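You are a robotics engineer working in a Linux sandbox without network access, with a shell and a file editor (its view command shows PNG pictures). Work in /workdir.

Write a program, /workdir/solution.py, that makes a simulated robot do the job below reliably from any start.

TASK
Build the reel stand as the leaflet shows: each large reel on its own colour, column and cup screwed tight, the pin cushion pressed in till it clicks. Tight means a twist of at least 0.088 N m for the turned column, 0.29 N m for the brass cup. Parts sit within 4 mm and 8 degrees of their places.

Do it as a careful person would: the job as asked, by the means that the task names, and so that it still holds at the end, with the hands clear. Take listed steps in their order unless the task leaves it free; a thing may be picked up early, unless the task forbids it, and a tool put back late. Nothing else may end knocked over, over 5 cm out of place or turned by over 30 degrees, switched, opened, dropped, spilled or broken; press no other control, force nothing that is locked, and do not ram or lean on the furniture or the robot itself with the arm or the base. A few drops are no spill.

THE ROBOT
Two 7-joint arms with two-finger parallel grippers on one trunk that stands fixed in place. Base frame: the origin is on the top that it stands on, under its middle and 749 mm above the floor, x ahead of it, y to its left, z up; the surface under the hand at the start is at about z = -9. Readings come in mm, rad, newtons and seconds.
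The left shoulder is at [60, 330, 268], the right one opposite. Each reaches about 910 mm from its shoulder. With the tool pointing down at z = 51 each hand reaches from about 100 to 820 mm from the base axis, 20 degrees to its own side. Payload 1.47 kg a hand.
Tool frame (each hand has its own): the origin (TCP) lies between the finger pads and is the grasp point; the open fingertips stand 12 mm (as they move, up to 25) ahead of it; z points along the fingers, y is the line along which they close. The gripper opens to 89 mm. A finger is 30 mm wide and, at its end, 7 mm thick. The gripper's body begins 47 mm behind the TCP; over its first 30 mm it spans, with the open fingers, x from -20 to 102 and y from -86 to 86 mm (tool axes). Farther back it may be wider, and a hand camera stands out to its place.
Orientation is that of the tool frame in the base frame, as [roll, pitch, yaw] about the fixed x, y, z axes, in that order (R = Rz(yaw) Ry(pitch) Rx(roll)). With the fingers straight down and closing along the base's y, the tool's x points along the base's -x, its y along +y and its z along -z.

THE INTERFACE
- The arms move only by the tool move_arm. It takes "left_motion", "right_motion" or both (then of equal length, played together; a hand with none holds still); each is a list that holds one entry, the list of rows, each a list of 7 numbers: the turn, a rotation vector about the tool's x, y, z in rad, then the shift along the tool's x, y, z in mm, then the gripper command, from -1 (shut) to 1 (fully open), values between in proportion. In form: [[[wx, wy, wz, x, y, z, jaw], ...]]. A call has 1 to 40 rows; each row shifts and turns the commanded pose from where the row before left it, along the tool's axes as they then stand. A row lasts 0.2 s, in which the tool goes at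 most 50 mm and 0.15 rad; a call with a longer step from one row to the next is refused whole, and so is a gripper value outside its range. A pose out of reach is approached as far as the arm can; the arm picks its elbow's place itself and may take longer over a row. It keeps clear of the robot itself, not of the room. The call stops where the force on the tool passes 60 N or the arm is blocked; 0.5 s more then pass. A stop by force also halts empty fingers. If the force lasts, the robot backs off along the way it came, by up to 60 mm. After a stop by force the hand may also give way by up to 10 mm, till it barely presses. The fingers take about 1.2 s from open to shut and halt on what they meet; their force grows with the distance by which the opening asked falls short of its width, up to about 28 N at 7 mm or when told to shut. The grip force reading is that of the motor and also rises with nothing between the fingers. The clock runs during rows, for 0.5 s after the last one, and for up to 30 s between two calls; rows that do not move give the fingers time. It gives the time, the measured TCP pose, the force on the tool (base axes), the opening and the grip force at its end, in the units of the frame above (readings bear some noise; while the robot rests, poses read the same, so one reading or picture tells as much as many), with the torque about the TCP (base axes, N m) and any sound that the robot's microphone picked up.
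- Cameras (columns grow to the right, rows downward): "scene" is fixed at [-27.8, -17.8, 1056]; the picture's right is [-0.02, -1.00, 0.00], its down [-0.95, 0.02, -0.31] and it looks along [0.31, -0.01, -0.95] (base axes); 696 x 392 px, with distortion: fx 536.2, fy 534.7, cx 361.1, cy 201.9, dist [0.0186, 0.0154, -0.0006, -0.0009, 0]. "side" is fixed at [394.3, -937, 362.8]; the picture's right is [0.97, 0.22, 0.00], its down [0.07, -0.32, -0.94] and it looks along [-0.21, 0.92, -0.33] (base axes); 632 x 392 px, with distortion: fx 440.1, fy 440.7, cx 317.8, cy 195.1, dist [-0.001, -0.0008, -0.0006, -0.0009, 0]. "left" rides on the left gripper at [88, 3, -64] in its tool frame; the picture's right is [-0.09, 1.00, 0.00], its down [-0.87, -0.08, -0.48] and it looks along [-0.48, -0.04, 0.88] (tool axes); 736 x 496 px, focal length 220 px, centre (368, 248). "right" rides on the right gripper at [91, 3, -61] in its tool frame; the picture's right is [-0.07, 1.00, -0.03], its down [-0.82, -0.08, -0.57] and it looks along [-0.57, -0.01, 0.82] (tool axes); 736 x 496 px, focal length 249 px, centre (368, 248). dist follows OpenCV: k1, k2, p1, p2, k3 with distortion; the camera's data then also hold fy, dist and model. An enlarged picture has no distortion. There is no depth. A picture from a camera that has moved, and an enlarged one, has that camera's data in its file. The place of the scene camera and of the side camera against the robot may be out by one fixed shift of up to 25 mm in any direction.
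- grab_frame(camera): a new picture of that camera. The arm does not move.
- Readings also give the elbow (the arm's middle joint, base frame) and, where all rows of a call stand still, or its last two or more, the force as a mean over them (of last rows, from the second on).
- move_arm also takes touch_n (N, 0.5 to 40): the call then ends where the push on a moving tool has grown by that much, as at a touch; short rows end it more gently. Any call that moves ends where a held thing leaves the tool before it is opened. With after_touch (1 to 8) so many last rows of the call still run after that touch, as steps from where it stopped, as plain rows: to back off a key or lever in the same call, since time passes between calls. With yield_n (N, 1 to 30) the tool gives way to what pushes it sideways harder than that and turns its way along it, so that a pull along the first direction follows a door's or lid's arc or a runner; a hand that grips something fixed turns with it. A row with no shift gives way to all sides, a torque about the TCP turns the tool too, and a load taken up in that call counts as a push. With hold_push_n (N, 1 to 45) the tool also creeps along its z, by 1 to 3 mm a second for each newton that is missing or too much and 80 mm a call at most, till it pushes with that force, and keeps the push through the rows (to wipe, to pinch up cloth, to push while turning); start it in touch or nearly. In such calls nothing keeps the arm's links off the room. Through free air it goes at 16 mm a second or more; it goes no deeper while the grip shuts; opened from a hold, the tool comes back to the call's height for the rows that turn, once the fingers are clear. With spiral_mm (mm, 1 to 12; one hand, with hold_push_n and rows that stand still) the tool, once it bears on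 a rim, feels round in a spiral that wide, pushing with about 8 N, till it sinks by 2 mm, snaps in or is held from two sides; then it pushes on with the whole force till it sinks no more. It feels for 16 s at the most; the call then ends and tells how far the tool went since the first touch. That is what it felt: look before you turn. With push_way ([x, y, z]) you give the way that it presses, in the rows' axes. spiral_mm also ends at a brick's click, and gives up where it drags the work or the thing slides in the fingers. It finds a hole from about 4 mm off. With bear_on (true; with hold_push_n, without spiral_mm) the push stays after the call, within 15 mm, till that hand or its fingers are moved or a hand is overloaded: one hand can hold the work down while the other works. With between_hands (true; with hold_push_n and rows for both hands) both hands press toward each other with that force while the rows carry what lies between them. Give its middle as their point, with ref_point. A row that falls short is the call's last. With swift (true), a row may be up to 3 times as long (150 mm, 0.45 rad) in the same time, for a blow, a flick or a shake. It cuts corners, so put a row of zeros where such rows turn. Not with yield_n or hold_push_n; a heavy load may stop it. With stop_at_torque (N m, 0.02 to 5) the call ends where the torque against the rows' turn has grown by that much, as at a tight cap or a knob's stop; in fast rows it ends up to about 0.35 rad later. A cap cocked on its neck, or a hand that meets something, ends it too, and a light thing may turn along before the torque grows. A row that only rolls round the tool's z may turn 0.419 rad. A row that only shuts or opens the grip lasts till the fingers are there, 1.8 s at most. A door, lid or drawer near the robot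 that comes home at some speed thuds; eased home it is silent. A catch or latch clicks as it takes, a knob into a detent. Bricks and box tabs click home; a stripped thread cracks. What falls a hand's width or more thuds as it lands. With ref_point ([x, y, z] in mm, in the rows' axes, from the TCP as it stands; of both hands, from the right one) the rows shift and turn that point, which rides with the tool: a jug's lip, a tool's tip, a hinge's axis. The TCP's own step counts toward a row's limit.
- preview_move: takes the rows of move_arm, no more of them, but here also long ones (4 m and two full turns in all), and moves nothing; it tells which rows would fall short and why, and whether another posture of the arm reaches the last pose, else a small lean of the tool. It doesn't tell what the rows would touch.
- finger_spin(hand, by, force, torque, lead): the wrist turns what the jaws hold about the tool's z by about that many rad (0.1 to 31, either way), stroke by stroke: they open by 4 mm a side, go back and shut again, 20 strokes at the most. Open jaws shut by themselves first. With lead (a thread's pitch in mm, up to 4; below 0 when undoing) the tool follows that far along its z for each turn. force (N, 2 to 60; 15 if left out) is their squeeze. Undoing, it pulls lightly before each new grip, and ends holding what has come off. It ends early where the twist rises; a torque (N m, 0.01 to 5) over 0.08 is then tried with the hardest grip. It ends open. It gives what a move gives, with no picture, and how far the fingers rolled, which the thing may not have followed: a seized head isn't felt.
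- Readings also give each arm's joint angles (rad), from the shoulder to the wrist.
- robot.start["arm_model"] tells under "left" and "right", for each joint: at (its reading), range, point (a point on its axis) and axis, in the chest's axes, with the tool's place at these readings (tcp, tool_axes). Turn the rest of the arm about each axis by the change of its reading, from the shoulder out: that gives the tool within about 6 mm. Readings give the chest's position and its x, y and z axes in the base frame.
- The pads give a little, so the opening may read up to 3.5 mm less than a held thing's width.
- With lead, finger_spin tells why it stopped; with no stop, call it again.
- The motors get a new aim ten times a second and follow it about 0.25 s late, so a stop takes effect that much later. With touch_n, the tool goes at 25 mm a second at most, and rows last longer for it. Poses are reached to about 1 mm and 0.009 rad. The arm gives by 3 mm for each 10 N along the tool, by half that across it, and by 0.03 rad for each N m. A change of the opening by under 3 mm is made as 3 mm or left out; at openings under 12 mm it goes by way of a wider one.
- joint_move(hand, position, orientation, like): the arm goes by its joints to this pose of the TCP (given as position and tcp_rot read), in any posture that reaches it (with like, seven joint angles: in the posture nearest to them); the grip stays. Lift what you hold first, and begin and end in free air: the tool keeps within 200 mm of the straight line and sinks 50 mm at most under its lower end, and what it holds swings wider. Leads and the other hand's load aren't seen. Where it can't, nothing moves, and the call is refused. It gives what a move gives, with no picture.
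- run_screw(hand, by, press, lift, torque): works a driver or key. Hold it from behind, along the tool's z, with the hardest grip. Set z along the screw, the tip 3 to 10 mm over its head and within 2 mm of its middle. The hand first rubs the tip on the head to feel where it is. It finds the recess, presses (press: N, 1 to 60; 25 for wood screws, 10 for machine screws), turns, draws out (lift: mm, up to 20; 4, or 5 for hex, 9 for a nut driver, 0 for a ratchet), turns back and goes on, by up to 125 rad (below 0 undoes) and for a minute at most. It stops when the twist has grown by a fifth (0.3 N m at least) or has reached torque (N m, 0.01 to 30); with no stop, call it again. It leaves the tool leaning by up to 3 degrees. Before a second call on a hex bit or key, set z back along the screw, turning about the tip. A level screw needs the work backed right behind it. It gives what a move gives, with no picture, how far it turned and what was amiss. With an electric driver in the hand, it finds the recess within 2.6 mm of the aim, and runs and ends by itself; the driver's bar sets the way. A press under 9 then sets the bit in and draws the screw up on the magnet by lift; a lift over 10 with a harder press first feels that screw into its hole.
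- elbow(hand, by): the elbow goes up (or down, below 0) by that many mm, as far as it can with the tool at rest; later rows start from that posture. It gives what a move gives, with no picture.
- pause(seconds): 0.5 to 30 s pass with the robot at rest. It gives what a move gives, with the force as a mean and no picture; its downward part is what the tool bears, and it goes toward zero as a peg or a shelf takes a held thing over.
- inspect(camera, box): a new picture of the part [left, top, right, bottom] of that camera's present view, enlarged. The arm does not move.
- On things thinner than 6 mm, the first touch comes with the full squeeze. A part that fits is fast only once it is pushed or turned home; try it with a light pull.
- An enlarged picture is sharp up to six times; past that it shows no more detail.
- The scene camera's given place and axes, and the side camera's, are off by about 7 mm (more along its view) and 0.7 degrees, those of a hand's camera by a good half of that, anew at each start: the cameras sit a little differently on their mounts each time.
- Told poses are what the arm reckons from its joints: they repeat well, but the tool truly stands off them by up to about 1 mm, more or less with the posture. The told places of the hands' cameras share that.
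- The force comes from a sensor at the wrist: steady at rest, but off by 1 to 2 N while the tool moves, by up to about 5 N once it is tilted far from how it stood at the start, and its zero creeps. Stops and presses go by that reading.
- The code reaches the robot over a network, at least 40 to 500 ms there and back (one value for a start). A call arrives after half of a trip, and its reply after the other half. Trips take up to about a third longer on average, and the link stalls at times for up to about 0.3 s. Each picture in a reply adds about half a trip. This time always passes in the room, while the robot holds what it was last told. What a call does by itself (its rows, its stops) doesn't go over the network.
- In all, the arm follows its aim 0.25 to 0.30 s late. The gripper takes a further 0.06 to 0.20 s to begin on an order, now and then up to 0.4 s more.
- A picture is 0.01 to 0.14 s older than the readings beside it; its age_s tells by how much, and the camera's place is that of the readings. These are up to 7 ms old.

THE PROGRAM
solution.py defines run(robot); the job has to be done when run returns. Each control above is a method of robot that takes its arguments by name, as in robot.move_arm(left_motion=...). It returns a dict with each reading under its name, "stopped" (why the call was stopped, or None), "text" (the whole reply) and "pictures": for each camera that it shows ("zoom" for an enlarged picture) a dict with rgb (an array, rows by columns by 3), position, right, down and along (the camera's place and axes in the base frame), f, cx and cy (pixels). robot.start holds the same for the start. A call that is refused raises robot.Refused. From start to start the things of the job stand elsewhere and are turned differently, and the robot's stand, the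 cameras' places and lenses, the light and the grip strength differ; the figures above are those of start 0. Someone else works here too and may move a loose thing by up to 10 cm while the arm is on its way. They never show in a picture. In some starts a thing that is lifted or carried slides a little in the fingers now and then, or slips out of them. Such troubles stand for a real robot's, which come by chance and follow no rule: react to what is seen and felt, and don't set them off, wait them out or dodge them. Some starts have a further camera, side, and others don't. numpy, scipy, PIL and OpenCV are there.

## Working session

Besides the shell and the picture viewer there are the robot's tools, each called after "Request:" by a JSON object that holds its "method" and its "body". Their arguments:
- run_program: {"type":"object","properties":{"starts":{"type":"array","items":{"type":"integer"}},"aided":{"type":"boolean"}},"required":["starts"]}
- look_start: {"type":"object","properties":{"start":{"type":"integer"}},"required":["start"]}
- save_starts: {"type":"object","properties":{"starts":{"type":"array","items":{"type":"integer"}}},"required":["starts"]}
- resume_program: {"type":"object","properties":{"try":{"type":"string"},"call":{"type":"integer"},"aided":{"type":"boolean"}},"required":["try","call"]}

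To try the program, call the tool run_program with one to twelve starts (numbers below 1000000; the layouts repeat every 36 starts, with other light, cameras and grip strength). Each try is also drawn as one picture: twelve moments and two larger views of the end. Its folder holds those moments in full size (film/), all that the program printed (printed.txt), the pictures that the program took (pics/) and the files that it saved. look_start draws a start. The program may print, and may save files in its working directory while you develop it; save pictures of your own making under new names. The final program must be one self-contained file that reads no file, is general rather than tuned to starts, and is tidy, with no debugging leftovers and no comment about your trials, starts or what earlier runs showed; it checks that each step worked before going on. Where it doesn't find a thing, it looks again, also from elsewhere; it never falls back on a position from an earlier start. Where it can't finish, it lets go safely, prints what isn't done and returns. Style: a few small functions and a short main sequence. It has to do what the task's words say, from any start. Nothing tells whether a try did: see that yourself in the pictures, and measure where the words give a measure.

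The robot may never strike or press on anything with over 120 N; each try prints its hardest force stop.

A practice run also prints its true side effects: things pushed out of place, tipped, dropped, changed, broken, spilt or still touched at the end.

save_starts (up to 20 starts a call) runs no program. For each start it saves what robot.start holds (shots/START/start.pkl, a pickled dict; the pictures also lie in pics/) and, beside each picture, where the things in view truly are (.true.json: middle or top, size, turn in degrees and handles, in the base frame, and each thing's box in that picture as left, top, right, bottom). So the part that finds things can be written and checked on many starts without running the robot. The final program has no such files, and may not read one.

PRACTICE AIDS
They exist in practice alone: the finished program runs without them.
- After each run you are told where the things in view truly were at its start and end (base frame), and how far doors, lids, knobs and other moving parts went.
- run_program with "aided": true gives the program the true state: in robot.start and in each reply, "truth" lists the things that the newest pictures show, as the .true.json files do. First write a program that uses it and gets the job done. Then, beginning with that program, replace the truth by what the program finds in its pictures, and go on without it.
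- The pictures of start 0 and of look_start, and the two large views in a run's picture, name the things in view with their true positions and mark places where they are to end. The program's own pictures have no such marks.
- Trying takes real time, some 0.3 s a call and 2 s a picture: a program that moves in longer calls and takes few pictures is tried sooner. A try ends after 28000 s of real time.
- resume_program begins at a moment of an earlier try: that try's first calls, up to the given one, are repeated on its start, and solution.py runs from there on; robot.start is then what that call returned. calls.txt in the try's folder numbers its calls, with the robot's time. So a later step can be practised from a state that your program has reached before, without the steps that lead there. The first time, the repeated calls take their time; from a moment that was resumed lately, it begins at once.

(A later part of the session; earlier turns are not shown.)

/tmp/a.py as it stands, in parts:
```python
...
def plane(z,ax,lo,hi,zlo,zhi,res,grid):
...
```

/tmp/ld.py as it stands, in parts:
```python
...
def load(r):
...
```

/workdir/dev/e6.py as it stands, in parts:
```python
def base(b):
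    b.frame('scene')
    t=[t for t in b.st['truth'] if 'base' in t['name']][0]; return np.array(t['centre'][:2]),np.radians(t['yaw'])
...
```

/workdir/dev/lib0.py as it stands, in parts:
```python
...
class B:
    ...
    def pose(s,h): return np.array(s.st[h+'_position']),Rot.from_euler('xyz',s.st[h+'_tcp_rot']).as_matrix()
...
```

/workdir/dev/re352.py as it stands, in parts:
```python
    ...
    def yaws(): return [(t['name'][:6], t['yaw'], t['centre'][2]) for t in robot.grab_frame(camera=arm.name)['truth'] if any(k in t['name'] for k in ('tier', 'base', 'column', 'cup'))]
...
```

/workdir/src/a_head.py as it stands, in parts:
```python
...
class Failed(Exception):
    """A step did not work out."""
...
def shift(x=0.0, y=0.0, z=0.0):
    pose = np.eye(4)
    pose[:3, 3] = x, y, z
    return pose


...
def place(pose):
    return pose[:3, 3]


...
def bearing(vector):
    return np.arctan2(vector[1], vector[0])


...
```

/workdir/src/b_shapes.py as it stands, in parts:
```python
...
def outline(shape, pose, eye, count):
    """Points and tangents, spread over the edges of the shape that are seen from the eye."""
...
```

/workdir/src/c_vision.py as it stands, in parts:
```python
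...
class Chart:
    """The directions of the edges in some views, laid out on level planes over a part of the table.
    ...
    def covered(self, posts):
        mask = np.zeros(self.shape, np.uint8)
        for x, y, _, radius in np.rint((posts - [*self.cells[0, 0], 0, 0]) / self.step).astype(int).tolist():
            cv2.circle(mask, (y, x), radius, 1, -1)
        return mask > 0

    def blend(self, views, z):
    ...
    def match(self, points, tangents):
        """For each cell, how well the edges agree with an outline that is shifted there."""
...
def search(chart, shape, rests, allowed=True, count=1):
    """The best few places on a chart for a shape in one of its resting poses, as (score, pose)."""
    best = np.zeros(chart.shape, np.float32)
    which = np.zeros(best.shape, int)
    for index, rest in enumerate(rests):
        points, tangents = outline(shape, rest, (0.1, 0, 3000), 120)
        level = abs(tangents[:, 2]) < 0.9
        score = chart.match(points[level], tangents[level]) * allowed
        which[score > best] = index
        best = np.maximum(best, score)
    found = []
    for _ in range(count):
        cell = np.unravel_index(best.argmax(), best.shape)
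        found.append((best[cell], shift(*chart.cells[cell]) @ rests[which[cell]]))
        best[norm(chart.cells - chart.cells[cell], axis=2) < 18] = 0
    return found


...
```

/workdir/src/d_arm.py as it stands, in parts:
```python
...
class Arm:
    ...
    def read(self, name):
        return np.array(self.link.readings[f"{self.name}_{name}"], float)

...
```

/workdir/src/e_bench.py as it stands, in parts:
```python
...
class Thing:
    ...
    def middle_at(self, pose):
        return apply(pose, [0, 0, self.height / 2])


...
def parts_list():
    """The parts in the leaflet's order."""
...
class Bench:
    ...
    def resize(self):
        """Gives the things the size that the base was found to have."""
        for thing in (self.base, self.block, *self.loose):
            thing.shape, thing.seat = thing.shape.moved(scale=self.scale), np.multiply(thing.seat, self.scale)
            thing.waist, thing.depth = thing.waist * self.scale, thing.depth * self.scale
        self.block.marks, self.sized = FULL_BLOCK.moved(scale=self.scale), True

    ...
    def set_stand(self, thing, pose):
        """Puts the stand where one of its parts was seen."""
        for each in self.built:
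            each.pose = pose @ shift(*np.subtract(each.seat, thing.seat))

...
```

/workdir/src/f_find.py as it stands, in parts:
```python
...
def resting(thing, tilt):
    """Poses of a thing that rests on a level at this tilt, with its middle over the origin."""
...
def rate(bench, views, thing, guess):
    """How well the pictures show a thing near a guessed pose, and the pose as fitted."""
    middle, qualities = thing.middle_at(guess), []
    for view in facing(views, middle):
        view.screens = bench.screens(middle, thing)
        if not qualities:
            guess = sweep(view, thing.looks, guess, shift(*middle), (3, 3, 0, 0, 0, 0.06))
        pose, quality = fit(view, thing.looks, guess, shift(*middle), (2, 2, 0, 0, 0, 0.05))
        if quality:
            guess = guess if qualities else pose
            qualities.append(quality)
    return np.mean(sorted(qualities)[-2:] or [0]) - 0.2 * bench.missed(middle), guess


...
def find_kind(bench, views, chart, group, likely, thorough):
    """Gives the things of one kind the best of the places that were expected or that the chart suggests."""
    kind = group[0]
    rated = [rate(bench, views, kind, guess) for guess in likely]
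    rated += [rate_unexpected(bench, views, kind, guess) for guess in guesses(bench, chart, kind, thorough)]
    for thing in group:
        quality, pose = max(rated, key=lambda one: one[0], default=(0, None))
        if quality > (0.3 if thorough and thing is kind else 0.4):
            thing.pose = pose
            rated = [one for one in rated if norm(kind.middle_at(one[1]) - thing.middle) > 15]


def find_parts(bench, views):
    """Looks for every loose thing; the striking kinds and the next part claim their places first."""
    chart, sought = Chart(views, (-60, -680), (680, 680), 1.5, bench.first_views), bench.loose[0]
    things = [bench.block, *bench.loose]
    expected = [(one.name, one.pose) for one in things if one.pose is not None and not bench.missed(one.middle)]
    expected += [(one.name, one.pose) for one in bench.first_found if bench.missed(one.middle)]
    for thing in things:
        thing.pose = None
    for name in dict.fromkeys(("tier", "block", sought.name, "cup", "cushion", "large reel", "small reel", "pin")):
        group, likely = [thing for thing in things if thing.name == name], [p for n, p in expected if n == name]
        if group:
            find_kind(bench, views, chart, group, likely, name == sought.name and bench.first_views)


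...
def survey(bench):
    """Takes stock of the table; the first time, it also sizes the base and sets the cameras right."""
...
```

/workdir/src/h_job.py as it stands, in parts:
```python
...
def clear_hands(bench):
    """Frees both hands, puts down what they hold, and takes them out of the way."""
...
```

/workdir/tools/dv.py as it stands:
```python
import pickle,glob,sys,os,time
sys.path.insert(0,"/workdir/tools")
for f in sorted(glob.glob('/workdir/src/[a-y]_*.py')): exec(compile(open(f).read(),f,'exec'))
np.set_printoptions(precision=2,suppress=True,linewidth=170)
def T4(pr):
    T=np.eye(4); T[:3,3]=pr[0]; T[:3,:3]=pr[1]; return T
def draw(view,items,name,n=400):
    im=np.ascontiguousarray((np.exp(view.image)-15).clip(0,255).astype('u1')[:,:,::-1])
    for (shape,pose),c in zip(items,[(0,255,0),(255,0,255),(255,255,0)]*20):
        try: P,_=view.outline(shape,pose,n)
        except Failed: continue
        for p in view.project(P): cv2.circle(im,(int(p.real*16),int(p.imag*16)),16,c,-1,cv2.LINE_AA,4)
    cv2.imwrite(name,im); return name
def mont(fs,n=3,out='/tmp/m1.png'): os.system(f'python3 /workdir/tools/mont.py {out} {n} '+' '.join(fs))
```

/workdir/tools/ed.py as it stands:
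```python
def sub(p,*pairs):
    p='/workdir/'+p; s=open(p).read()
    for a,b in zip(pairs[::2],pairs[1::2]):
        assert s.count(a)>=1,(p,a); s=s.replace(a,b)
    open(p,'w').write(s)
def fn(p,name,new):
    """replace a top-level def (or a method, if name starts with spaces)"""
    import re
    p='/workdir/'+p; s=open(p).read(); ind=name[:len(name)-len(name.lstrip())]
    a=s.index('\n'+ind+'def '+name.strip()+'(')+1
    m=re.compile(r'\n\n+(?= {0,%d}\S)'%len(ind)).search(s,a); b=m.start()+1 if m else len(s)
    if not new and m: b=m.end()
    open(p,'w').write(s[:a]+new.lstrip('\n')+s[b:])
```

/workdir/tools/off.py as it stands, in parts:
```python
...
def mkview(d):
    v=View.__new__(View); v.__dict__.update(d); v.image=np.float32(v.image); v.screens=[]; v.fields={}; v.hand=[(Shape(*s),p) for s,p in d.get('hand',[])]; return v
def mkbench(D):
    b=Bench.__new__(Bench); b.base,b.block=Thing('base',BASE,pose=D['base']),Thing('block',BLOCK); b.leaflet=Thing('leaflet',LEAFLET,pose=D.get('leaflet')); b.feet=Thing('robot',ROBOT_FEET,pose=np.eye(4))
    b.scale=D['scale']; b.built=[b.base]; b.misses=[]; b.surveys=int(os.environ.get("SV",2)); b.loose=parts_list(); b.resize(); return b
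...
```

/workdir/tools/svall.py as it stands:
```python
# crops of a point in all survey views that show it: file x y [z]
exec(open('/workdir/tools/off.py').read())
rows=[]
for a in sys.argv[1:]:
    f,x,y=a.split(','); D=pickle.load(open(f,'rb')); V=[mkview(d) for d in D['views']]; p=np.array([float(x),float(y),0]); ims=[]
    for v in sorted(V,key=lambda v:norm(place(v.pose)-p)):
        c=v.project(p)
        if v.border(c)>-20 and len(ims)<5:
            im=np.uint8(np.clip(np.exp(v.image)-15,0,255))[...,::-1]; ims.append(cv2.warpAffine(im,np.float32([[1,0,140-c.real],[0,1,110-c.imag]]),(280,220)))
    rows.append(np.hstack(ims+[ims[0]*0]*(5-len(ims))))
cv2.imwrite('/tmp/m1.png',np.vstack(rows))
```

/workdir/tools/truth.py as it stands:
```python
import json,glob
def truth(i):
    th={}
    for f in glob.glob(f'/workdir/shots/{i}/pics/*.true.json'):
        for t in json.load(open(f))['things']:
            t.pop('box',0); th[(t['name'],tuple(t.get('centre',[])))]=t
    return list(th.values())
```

```bash
cd /workdir; cat > dev/svonly.py <<'EOF'

def add_part(bench, part):
    for _ in range(2):
        clear_hands(bench); survey(bench)
    raise Failed('survey only')
EOF
tools/mk dev/hooks.py dev/svonly.py
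```

```text
1644 /workdir/solution.py
```

Request:
{"method": "run_program", "body": {"starts": [374], "aided": true}}

```text
start 374: the program ran to its end; ended at 236 s after 149 calls; force stops 0; side effects: none; picture: runs/071_start374/film.png
truly, at the start (base frame, mm): reel stand base middle [289.0, -27.0, 21.0], turned -101.0 degrees; large red reel middle [158.0, 91.0, 16.0], turned -169.0 degrees; large yellow reel middle [425.0, -140.0, 16.0], turned -100.0 degrees; large green reel middle [440.0, 294.0, 16.0], turned -111.0 degrees; large blue reel middle [385.0, -386.0, 16.0], turned -171.0 degrees; large pink reel middle [429.0, 56.0, 16.0], turned 121.0 degrees; upper tier middle [203.0, -220.0, 8.0], turned -28.0 degrees; brass pin middle [370.0, -195.0, 21.0], turned -11.0 degrees; small white reel middle [366.0, 368.0, 9.0], turned -87.0 degrees; brass pin middle [380.0, -230.0, 21.0], turned 10.0 degrees; small white reel middle [368.0, 204.0, 9.0], turned 133.0 degrees; brass pin middle [391.0, -265.0, 21.0], turned -130.0 degrees; small white reel middle [495.0, 216.0, 9.0], turned -65.0 degrees; brass pin middle [402.0, -300.0, 21.0], turned -27.0 degrees; small white reel middle [448.0, -385.0, 9.0], turned 90.0 degrees; turned column middle [217.0, 229.0, 9.0], turned -137.0 degrees
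truly, at the end (base frame, mm): reel stand base middle [289.0, -27.0, 21.0], turned -101.0 degrees; large red reel middle [158.0, 91.0, 16.0], turned -169.0 degrees; large yellow reel middle [425.0, -140.0, 16.0], turned -100.0 degrees; large green reel middle [440.0, 294.0, 16.0], turned -111.0 degrees; large blue reel middle [385.0, -386.0, 16.0], turned -171.0 degrees; large pink reel middle [429.0, 56.0, 16.0], turned 121.0 degrees; upper tier middle [203.0, -220.0, 8.0], turned -28.0 degrees; brass pin middle [370.0, -195.0, 21.0], turned -11.0 degrees; small white reel middle [366.0, 368.0, 9.0], turned -87.0 degrees; brass pin middle [380.0, -230.0, 21.0], turned 10.0 degrees; small white reel middle [368.0, 204.0, 9.0], turned 133.0 degrees; brass pin middle [391.0, -265.0, 21.0], turned -130.0 degrees; small white reel middle [495.0, 216.0, 9.0], turned -65.0 degrees; brass pin middle [402.0, -300.0, 21.0], turned -27.0 degrees; small white reel middle [448.0, -385.0, 9.0], turned 90.0 degrees; turned column middle [217.0, 229.0, 9.0], turned -137.0 degrees
Stopped, as survey only. Not done: column, large reel, large reel, large reel, large reel, large reel, tier, cup, pin, pin, pin, pin, small reel, small reel, small reel, small reel, cushion.
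```

```bash
cd /workdir; cut -c1-600 runs/071_start374/log.txt; tools/tf runs/071_start374/sv1.pkl runs/071_start374/sv2.pkl; python3 tools/svall.py runs/071_start374/sv1.pkl,217,229
```

```text
17   done clear_hands
105 calibrated s 184.6 [289.  -27.2  -7.    0.    0.  169.4] mount [-2.9  2.7 -1.8  0.3 -0.2  0.1] [ 0.3  1.9  7.5 -0.1 -0.  -0.3] res [3.1 6.1] views 14.0
105    hues [1.6 0.6 0.6 0.4 0.3] next [7.6 5.  4.1 6.4 5.7]
105 survey base [288.4 -27.3 169.4] block [ 386 -249    3]; colum None; large [158  90  16]; large [ 426 -141   16]; large [442 294  16]; large [ 386 -387   16]; large [430  55  16]; tier [ 203 -221    7]; cup [482  99   8]; pin [ 370 -196   21]; pin [ 380 -230   21]; pin [ 391 -266   21]; pin [ 402 -301   21]; small [369 205   8]; small [495 215   8]; small [367 368   8]; small [ 449 -385    8]; cushi [ 523 -370    8] cpu 41
112   done clear_hands
142    hues [1.6 0.6 0.5 0.4 0.3] next [7.6 5.  4.2 6.4 5.7]
142 survey base [288.6 -27.4 169.4] block [ 386 -249    3]; colum [-16 528   8]T89; large [158  90  16]; large [ 426 -141   16]; large [441 293  16]; large [ 386 -387   16]; large [430  55  16]; tier [ 202 -221    7]; cup [482  98   8]; pin [ 369 -194   21]; pin [ 380 -231   21]; pin [ 391 -266   21]; pin [ 403 -301   21]; small [369 205   8]; small [496 216   8]; small [367 367   8]; small [ 449 -385    8]; cushi [ 523 -370    8] cpu 107
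149   done clear_hands
071 374/sv1 22s tier 84 > 16 | block 86 > 54 | colum 37 > 34 | cup 83 > 49 | cushi 87 > 45 | large 81 80 77 76 75 > 33 | small 74 72 68 67 > 42 | pin 85 85 84 > 84
071 374/sv2 60s tier 93 > 12 | block 95 > 31 | colum 42u(-15,528,8)T89 > 36u(519,-32,8)T89 | cup 92 > 39 | cushi 97 > 33 | large 92 91 89 85 85 > 20 | small 81 79 79 75 > 29 | pin 95 95 94 > 94
```

View /tmp/m1.png

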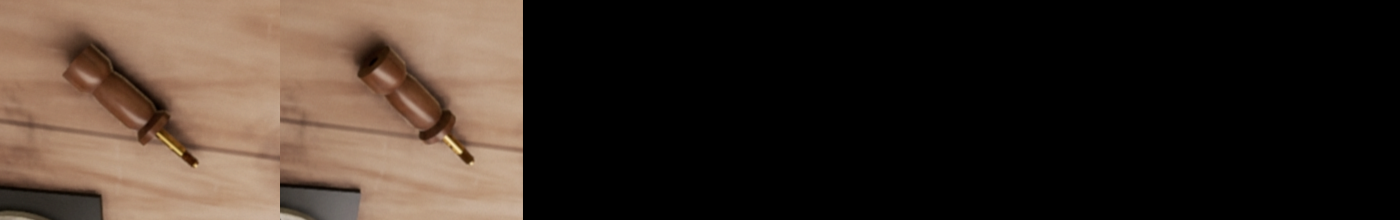

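```bash
cd /workdir; cat > /tmp/t2.py <<'EOF'
exec(open('/workdir/tools/off.py').read())
D=pickle.load(open('runs/071_start374/sv1.pkl','rb')); V=[mkview(d) for d in D['views']]; b=mkbench(D); b.first_views=[]
b.set_stand(b.base,b.base.pose)
col=b.loose[0]
for t,p in zip([b.block]+b.loose,D['found']):
    if t.name in('tier','block'): t.pose=p
chart=Chart(V,(-60,-680),(680,680),1.5,[])
posts=b.posts(); free=~chart.covered(posts[posts[:,2]>b.table+1])
rests=[shift(z=b.table)@r for r in resting(col,pi/2)]
for s,p in search(chart,col.looks,rests,free,20):
    print('%.3f'%s, col.middle_at(p).round(), '%.0f'%np.degrees(bearing(p[:,2])), '%.2f'%rate(b,V,col,p)[0])
near=norm(chart.cells-[217,229],axis=2)<15
print('near')
for i in range(0,len(rests),1):
    a=np.degrees(bearing(rests[i][:,2]))
    if min(abs(a-43),abs(a+137))<8:
        s,p=search(chart,col.looks,rests[i:i+1],near,1)[0]
        print('%.3f'%s, col.middle_at(p).round(), '%.0f'%a, '%.2f'%rate(b,V,col,p)[0])
EOF
python3 /tmp/t2.py
```

```text
0.319 [522. -22.   8.] 0 0.44
0.318 [486.  64.   8.] 180 0.41
0.317 [520. -46.   8.] 0 0.43
0.315 [525.  61.   8.] 0 0.47
0.315 [ 514. -172.    8.] 0 0.28
0.313 [524.  19.   8.] 0 0.41
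0.311 [446. -32.   8.] 0 0.41
0.308 [483. -16.   8.] 180 0.39
0.307 [ 518. -112.    8.] 0 0.39
0.306 [ 513. -202.    8.] 0 0.34
0.306 [519. -77.   8.] 0 0.41
0.302 [481. -46.   8.] 180 0.40
0.301 [ 475. -167.    8.] 180 0.38
0.300 [ 477. -143.    8.] 180 0.35
0.300 [484.  20.   8.] 180 0.40
0.300 [530. 144.   8.] 0 0.47
0.299 [522.  -4.   8.] 0 0.39
0.297 [ 512. -233.    8.] 0 0.23
0.295 [525.  43.   8.] 0 0.43
0.295 [486.  43.   8.] 180 0.41
near
0.088 [225. 226.   8.] 35 0.36
0.091 [222. 230.   8.] 39 0.33
0.072 [228. 223.   8.] 42 0.30
0.087 [230. 222.   8.] 46 0.32
0.067 [213. 224.   8.] 49 0.20
0.127 [228. 235.   8.] -145 0.44
0.157 [228. 235.   8.] -141 0.41
0.177 [222. 232.   8.] -138 0.53
0.211 [230. 230.   8.] -134 0.47
0.265 [218. 229.   8.] -131 0.78
```

```bash
cd /workdir; cat >> /tmp/t2.py <<'EOF'
print('leaflet',place(b.leaflet.pose), np.degrees(bearing(b.leaflet.pose[:,0])))
s,p=search(chart,col.looks,rests,near,1)[0]; print('true',s,col.middle_at(p),rate(b,V,col,p)[0])
f=chart.blend(V,9)
hsv=np.dstack([np.angle(f)%(2*pi)/(2*pi)*179,np.full(f.shape,255),np.clip(abs(f)*400,0,255)]).astype(np.uint8)
im=cv2.cvtColor(hsv,cv2.COLOR_HSV2BGR)[::-1,::-1]
v=V[2]; pic=np.clip(np.exp(v.image)-15,0,255).astype(np.uint8)[...,::-1]
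pic=cv2.resize(pic,(im.shape[1],int(pic.shape[0]*im.shape[1]/pic.shape[1])))
cv2.imwrite('/tmp/m1.png',np.vstack([im,pic]))
EOF
python3 /tmp/t2.py | tail -2
```

```text
leaflet [545.   -29.    -6.99] -2.2918311805232796
true 0.26522613 [217.5  229.     8.39] 0.7806451612903226
```

View /tmp/m1.png

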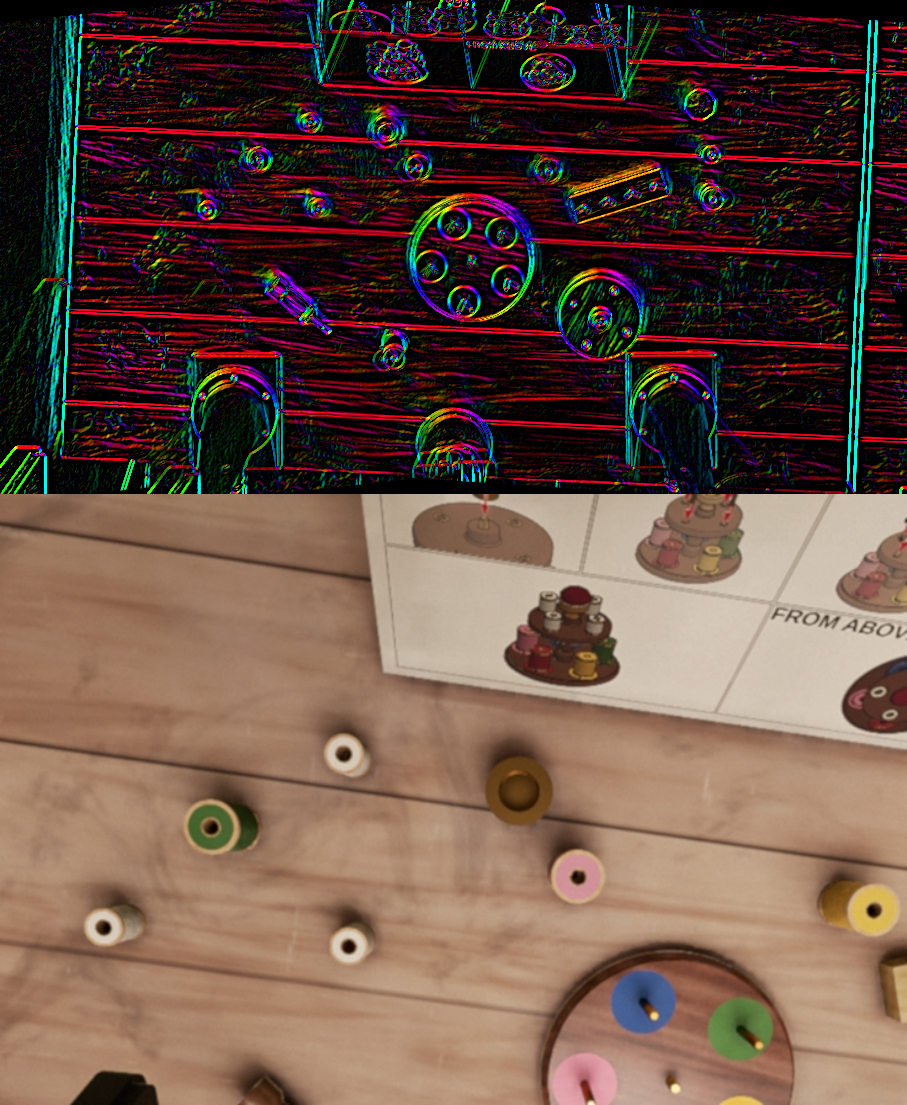

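```bash
cd /workdir; ls runs/*/sv1.pkl | wc -l; cat tools/truth.py | head -30; cat > /tmp/t3.py <<'EOF'
exec(open('/workdir/tools/off.py').read())
def ranks(chart,best,which,rests,mid,f):
    best=best.copy(); yaws=np.array([bearing(r[:,1]) for r in rests])[which]; top=None
    for k in range(40):
        cell=np.unravel_index(best.argmax(),best.shape)
        if norm(chart.cells[cell]-mid[:2])<7: return k
        best[norm(chart.cells-chart.cells[cell],axis=2)<18]=0
        best[abs(np.sin(yaws-yaws[cell]))<0.15]*=f
    return 99
for f in sys.argv[1:]:
  try:
    D=pickle.load(open(f,'rb')); V=[mkview(d) for d in D['views']]; b=mkbench(D); b.first_views=[]
    b.set_stand(b.base,b.base.pose); col=b.loose[0]
    if D.get('built',1)!=1 or len(V)!=8: continue
    mid=np.array([217,229]) if '374' in f else col.middle_at(D['found'][1])
    for t,p in zip([b.block]+b.loose,D['found']):
        if t.name in('tier','block'): t.pose=p
    chart=Chart(V,(-60,-680),(680,680),1.5,[])
    posts=b.posts(); free=~chart.covered(posts[posts[:,2]>b.table+1])
    rests=[shift(z=b.table)@r for r in resting(col,pi/2)]
    best=np.zeros(chart.shape,np.float32); which=np.zeros(best.shape,int)
    for i,rest in enumerate(rests):
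        p,t=outline(col.shape,rest,(0.1,0,3000),120); l=abs(t[:,2])<.9
        s=chart.match(p[l],t[l])*free; which[s>best]=i; best=np.maximum(best,s)
    d=norm(chart.cells-mid[:2],axis=2)
    print(f[5:-8],'true %.2f near %.2f other %.2f'%(best[d<7].max(),best[(d>7)&(d<40)].max(),best[d>40].max()),[ranks(chart,best,which,rests,mid,x) for x in (1,.9,.8)],flush=True)
  except Exception as e: print(f,'ERR',e)
EOF
export OMP_NUM_THREADS=1 OPENBLAS_NUM_THREADS=1; time (ls -r runs/*/sv1.pkl | sort -t_ -k2,2 -u | xargs -P2 -n4 timeout 500 python3 /tmp/t3.py > /tmp/t3.txt 2>&1 & sleep 400; wc -l /tmp/t3.txt); awk '{print $3-$7, $0}' /tmp/t3.txt | sort -n | head -30
```

```text
116
import json,glob
def truth(i):
    th={}
    for f in glob.glob(f'/workdir/shots/{i}/pics/*.true.json'):
        for t in json.load(open(f))['things']:
            t.pop('box',0); th[(t['name'],tuple(t.get('centre',[])))]=t
    return list(th.values())
100 /tmp/t3.txt
-0.07 065_start20 true 0.31 near 0.22 other 0.38 [6, 3, 3]
-0.05 024_start164 true 0.33 near 0.23 other 0.38 [3, 2, 2]
-0.05 071_start374 true 0.27 near 0.24 other 0.32 [99, 4, 3]
-0.04 020_start146 true 0.32 near 0.21 other 0.36 [4, 1, 1]
-0.04 020_start157 true 0.29 near 0.26 other 0.33 [9, 4, 4]
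-0.04 061_start24 true 0.27 near 0.26 other 0.31 [4, 1, 1]
-0.03 020_start153 true 0.29 near 0.32 other 0.32 [99, 99, 2]
-0.03 024_start158 true 0.30 near 0.30 other 0.33 [3, 1, 1]
-0.02 043_start302 true 0.32 near 0.24 other 0.34 [11, 1, 1]
-0.01 042_start261 true 0.30 near 0.25 other 0.31 [1, 1, 1]
0 024_start160 true 0.33 near 0.23 other 0.33 [0, 0, 0]
0 051_start312 true 0.32 near 0.24 other 0.32 [0, 0, 0]
0 054_start337 true 0.31 near 0.28 other 0.31 [0, 0, 0]
0.01 024_start162 true 0.34 near 0.25 other 0.33 [0, 0, 0]
0.01 027_start198 true 0.35 near 0.24 other 0.34 [0, 0, 0]
0.01 054_start336 true 0.32 near 0.20 other 0.31 [0, 0, 0]
0.01 054_start344 true 0.38 near 0.24 other 0.37 [0, 0, 0]
0.01 065_start2 true 0.37 near 0.26 other 0.36 [0, 0, 0]
0.02 033_start200 true 0.35 near 0.23 other 0.33 [0, 0, 0]
0.02 040_start257 true 0.38 near 0.22 other 0.36 [0, 0, 0]
0.02 043_start303 true 0.32 near 0.21 other 0.30 [0, 0, 0]
0.02 052_start325 true 0.40 near 0.28 other 0.38 [0, 0, 0]
0.03 027_start204 true 0.34 near 0.28 other 0.31 [0, 0, 0]
0.03 028_start239 true 0.35 near 0.23 other 0.32 [0, 0, 0]
0.03 035_start227 true 0.37 near 0.25 other 0.34 [0, 0, 0]
0.03 042_start258 true 0.35 near 0.23 other 0.32 [0, 0, 0]
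0.04 019_start3 true 0.36 near 0.25 other 0.32 [0, 0, 0]
0.04 025_start23 true 0.33 near 0.27 other 0.29 [0, 0, 0]
0.04 028_start242 true 0.35 near 0.24 other 0.31 [0, 0, 0]
0.04 028_start243 true 0.35 near 0.24 other 0.31 [0, 0, 0]
real	6m40.015s
user	8m28.395s
sys	0m15.683s
```

```bash
cd /workdir; cat > /tmp/t3.py <<'EOF'
exec(open('/workdir/tools/off.py').read())
KS=(0.8,0.65,0.5,0.3,0)
def match(self,points,tangents):
    w=-np.exp(2j*bearing(tangents.T)); W=np.array([(w-k*w.mean())/abs(w-k*w.mean()).sum() for k in KS]).T
    score=np.zeros((len(KS),self.shape[0]*self.shape[1]),np.float32)
    for (x,y,z),way in zip(np.rint(points/[self.step,self.step,3]).astype(int),W):
        first=self.spare+x*self.shape[1]+y
        score+=np.float32([way.real,way.imag]).T@self.plane(3*z)[:,first:first+score.shape[1]]
    return score.reshape(-1,*self.shape)
for f in sys.argv[1:]:
  try:
    D=pickle.load(open(f,'rb')); V=[mkview(d) for d in D['views']]; b=mkbench(D); b.first_views=[]
    b.set_stand(b.base,b.base.pose); col=b.loose[0]
    mid=np.array([217,229]) if '374' in f else col.middle_at(D['found'][1])
    for t,p in zip([b.block]+b.loose,D['found']):
        if t.name in('tier','block'): t.pose=p
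    chart=Chart(V,(-60,-680),(680,680),1.5,[])
    posts=b.posts(); free=~chart.covered(posts[posts[:,2]>b.table+1])
    rests=[shift(z=b.table)@r for r in resting(col,pi/2)]
    best=0
    for i,rest in enumerate(rests):
        p,t=outline(col.shape,rest,(0.1,0,3000),120); l=abs(t[:,2])<.9
        best=np.maximum(best,match(chart,p[l],t[l])*free)
    d=norm(chart.cells-mid[:2],axis=2)
    print(f[5:-8],' | '.join('%2.0f %2.0f %2.0f'%(100*B[d<7].max(),100*B[(d>7)&(d<40)].max(),100*B[d>40].max()) for B in best),flush=True)
  except Exception as e: print(f,'ERR',e)
EOF
export OMP_NUM_THREADS=1 OPENBLAS_NUM_THREADS=1; (awk '{print $3-$7, $1}' /tmp/t3.txt | sort -n | head -16; awk '{print $3-$5, $1}' /tmp/t3.txt | sort -n | head -8) | awk '{print "runs/"$2"/sv1.pkl"}' | sort -u > /tmp/hard.txt; time (cat /tmp/hard.txt | xargs -P2 -n2 python3 /tmp/t3.py); sed -n '/^COLUMN/,/^LARGE/p' src/b_shapes.py
```

```text
020_start146 32 21 36 | 32 20 36 | 32 20 35 | 33 20 35 | 33 21 35
020_start157 29 26 33 | 29 26 33 | 29 26 33 | 29 26 33 | 29 26 34
020_start153 29 32 32 | 30 32 32 | 30 33 32 | 30 33 32 | 31 34 32
024_start158 30 30 33 | 31 30 32 | 31 30 31 | 31 30 30 | 31 31 30
024_start160 33 23 33 | 34 23 33 | 34 23 33 | 34 23 33 | 34 23 33
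024_start164 33 23 38 | 33 23 37 | 33 23 37 | 33 23 37 | 33 23 37
024_start162 34 25 33 | 34 25 33 | 34 25 33 | 34 25 33 | 35 25 33
027_start198 35 24 34 | 35 24 34 | 36 25 34 | 36 25 34 | 37 25 34
043_start302 32 24 34 | 32 25 33 | 32 25 32 | 32 25 30 | 32 25 30
042_start261 30 25 31 | 31 25 30 | 31 25 30 | 31 25 30 | 31 25 31
051_start312 32 24 32 | 32 25 32 | 33 25 32 | 33 25 32 | 33 25 32
043_start298 37 34 31 | 37 35 31 | 37 35 31 | 37 35 31 | 37 36 31
054_start333 36 32 31 | 36 32 31 | 36 33 31 | 37 33 32 | 37 34 32
054_start337 31 28 31 | 31 28 31 | 31 29 31 | 31 29 31 | 31 29 32
061_start24 27 26 31 | 27 26 31 | 27 26 31 | 28 26 32 | 28 26 32
054_start336 32 20 31 | 32 20 32 | 33 20 32 | 33 20 33 | 33 20 34
065_start20 31 22 38 | 31 21 38 | 32 21 38 | 32 20 37 | 32 20 37
071_start374 27 24 32 | 27 24 31 | 27 24 30 | 28 25 30 | 29 25 31
COLUMN = (turned((15, 0), (15, 16), (11.5, 25), (12.3, 46), (11.8, 54), (10.3, 63), (15, 68), (15, 72),
                 (3.8, 72), (3.8, 108), (2.5, 110)) + rings(0, 15, 4) + rings(72, 15))
LARGE = reel(17, 44, 14.45, 5.9)
real	2m9.441s
user	3m48.555s
sys	0m4.403s
```

```bash
cd /workdir; cat > /tmp/e1.py <<'EOF'
exec(open('/workdir/tools/ed.py').read())
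sub('src/c_vision.py', """    found = []
    for _ in range(count):
""", """    found, yaws = [], np.array([bearing(rest[:, 1]) for rest in rests])[which]
    for _ in range(count):
""", """        best[norm(chart.cells - chart.cells[cell], axis=2) < 18] = 0
""", """        best[norm(chart.cells - chart.cells[cell], axis=2) < 18] = 0
        best[abs(np.sin(yaws - yaws[cell])) < 0.15] *= 0.85  # so that a seam in the table does not take every place
""")
EOF
python3 /tmp/e1.py; tools/mk; cat tools/dv.py | head; time ONLY=1 tools/tf $(cat /tmp/hard.txt) runs/071_start374/sv2.pkl; ls runs/*/sv[2-9].pkl | wc -l
```

```text
1546 /workdir/solution.py
import pickle,glob,sys,os,time
sys.path.insert(0,"/workdir/tools")
for f in sorted(glob.glob('/workdir/src/[a-y]_*.py')): exec(compile(open(f).read(),f,'exec'))
np.set_printoptions(precision=2,suppress=True,linewidth=170)
def T4(pr):
    T=np.eye(4); T[:3,3]=pr[0]; T[:3,:3]=pr[1]; return T
def draw(view,items,name,n=400):
    im=np.ascontiguousarray((np.exp(view.image)-15).clip(0,255).astype('u1')[:,:,::-1])
    for (shape,pose),c in zip(items,[(0,255,0),(255,0,255),(255,255,0)]*20):
        try: P,_=view.outline(shape,pose,n)
020 146/sv1 13s tier 85 > 19 | block 84 > 59 | colum 73 > 32
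020 153/sv1 13s tier 85 > 19 | block 86 > 58 | colum 72 > 38
020 157/sv1 13s tier 82 > 17 | block 86 > 57 | colum 56 > 44
024 158/sv1 13s tier 84 > 10 | block 80 > 52 | colum 45 > 35
024 160/sv1 15s tier 82 > 18 | block 82 > 58 | colum 77 > 37
024 162/sv1 14s tier 84 > 18 | block 86 > 56 | colum 70 > 40
024 164/sv1 14s tier 82 > 19 | block 87 > 38 | colum 79 > 52
027 198/sv1 14s tier 85 > 19 | block 86 > 56 | colum 69 > 36
042 261/sv1 14s tier 86 > 16 | block 86 > 59 | colum 78 > 35
043 298/sv1 13s tier 84 > 17 | block 85 > 69 | colum 79 > 65
043 302/sv1 14s tier 84 > 12 | block 87 > 55 | colum 72 > 28
051 312/sv1 14s tier 82 > 15 | block 84 > 55 | colum 75 > 36
054 333/sv1 13s tier 85 > 14 | block 79 > 55 | colum 77 > 32
054 336/sv1 14s tier 83 > 19 | block 86 > 65 | colum 70 > 29
054 337/sv1 14s tier 83 > 15 | block 86 > 64 | colum 61 > 45
061 24/sv1 14s tier 83 > 16 | block 84 > 52 | colum 73 > 32
065 20/sv1 12s tier 60 > 16 | block 45 > 36 | colum 75 > 47
071 374/sv1 14s tier 84 > 10 | block 86 > 54 | colum 68 > 34
071 374/sv2 48s tier 93 > 12 | block 95 > 31 | colum 42u(-15,528,8)T89 > 36u(519,-32,8)T89
228
real	2m52.813s
user	4m51.219s
sys	0m8.501s
```

```bash
cd /workdir; cat > /tmp/e1.py <<'EOF'
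exec(open('/workdir/tools/ed.py').read())
sub('src/f_find.py', "    middle, qualities = thing.middle_at(guess), []\n", "    middle, qualities, span = thing.middle_at(guess), [], max(3, thing.height / 12)\n",
"shift(*middle), (3, 3, 0, 0, 0, 0.06))", "shift(*middle), (span, span, 0, 0, 0, span / 50))",
'''    """Looks for every loose thing; the striking kinds and the next part claim their places first."""
    chart, sought = Chart(views, (-60, -680), (680, 680), 1.5, bench.first_views), bench.loose[0]
    things = [bench.block, *bench.loose]
''', '''    """Looks for every loose thing; the striking kinds and the next part claim their places first."""
    sought, things = bench.loose[0], [bench.block, *bench.loose]
    afresh = sought.lay is None and bench.surveys % 2 == 0  # it may have lain there unnoticed from the first
    chart = Chart(views, (-60, -680), (680, 680), 1.5, [] if afresh else bench.first_views)
''')
EOF
python3 /tmp/e1.py; tools/mk; time ONLY=1 tools/tf $(cat /tmp/hard.txt) runs/071_start374/sv2.pkl; head -8 runs/065_start20/log.txt | cut -c1-500
```

```text
1547 /workdir/solution.py
020 146/sv1 12s tier 85 > 19 | block 84 > 59 | colum 73 > 32
020 153/sv1 13s tier 85 > 19 | block 86 > 58 | colum 72 > 38
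020 157/sv1 13s tier 82 > 17 | block 86 > 57 | colum 71 > 53
024 158/sv1 13s tier 84 > 10 | block 80 > 52 | colum 60 > 36
024 160/sv1 14s tier 82 > 18 | block 82 > 58 | colum 77 > 40
024 162/sv1 13s tier 84 > 18 | block 86 > 56 | colum 70 > 40
024 164/sv1 12s tier 82 > 19 | block 87 > 38 | colum 79 > 52
027 198/sv1 13s tier 85 > 19 | block 86 > 56 | colum 69 > 54
042 261/sv1 13s tier 86 > 16 | block 86 > 59 | colum 78 > 35
043 298/sv1 13s tier 84 > 17 | block 85 > 69 | colum 79 > 68
043 302/sv1 14s tier 84 > 12 | block 87 > 55 | colum 72 > 31
051 312/sv1 13s tier 82 > 15 | block 84 > 55 | colum 75 > 36
054 333/sv1 13s tier 85 > 14 | block 79 > 55 | colum 77 > 34
054 336/sv1 13s tier 83 > 19 | block 86 > 65 | colum 70 > 30
054 337/sv1 13s tier 83 > 15 | block 86 > 64 | colum 74 > 55
061 24/sv1 14s tier 83 > 16 | block 84 > 52 | colum 73 > 30
065 20/sv1 12s tier 60 > 16 | block 45 > 36 | colum 75 > 47
071 374/sv1 13s tier 84 > 10 | block 86 > 54 | colum 68 > 31
071 374/sv2 36s tier 93 > 12 | block 95 > 35 | colum 44u(218,228,8)T89 > 38u(521,59,8)T89
5 PART column t 6.1 cpu 1
17   done clear_hands
105 calibrated s 165.8 [193.3 145.1  -3.6   0.    0.  104.7] mount [ 1.2  1.1  2.4  0.2  0.3 -0. ] [ 2.4 -1.1 12.  -0.2 -0.   0.1] res [ 4.4 22.7] views 12.0
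105    hues [2.7 1.7 0.1 0.6 0.5] next [4.3 3.1 3.  5.7 2.1]
105 survey base [193.4 144.6 104.6] block [297 -84   6]; colum [349 309  10]T89; large [ 41 229  17]; large [16 77 17]; large [327  41  17]; large [345 207  17]; large [358 433  17]; tier [ 124 -100    9]; cup [ 360 -205   10]; pin [299 -34  21]; pin [297 -67  21]; pin [ 296 -101   21]; pin [ 294 -134   21]; small [327 158  10]; small [224 -20  10]; small [442 326  10]; small [ 150 -319   10]; cushi [194 320  10] cpu 47
116   hover the column left [355.9 292.5  30.6] tilt 0.97 rank 0 cost 20.2 of 10 (-0.6,)
117    locate column l q 0.90 at [328.3 354.9  10.2] moved [-0.9 -0.4] -0.8
121    took 27.6 of 27.6 off [ 0.5 -0.5  0.1]
real	2m35.810s
user	4m29.294s
sys	0m7.358s
```

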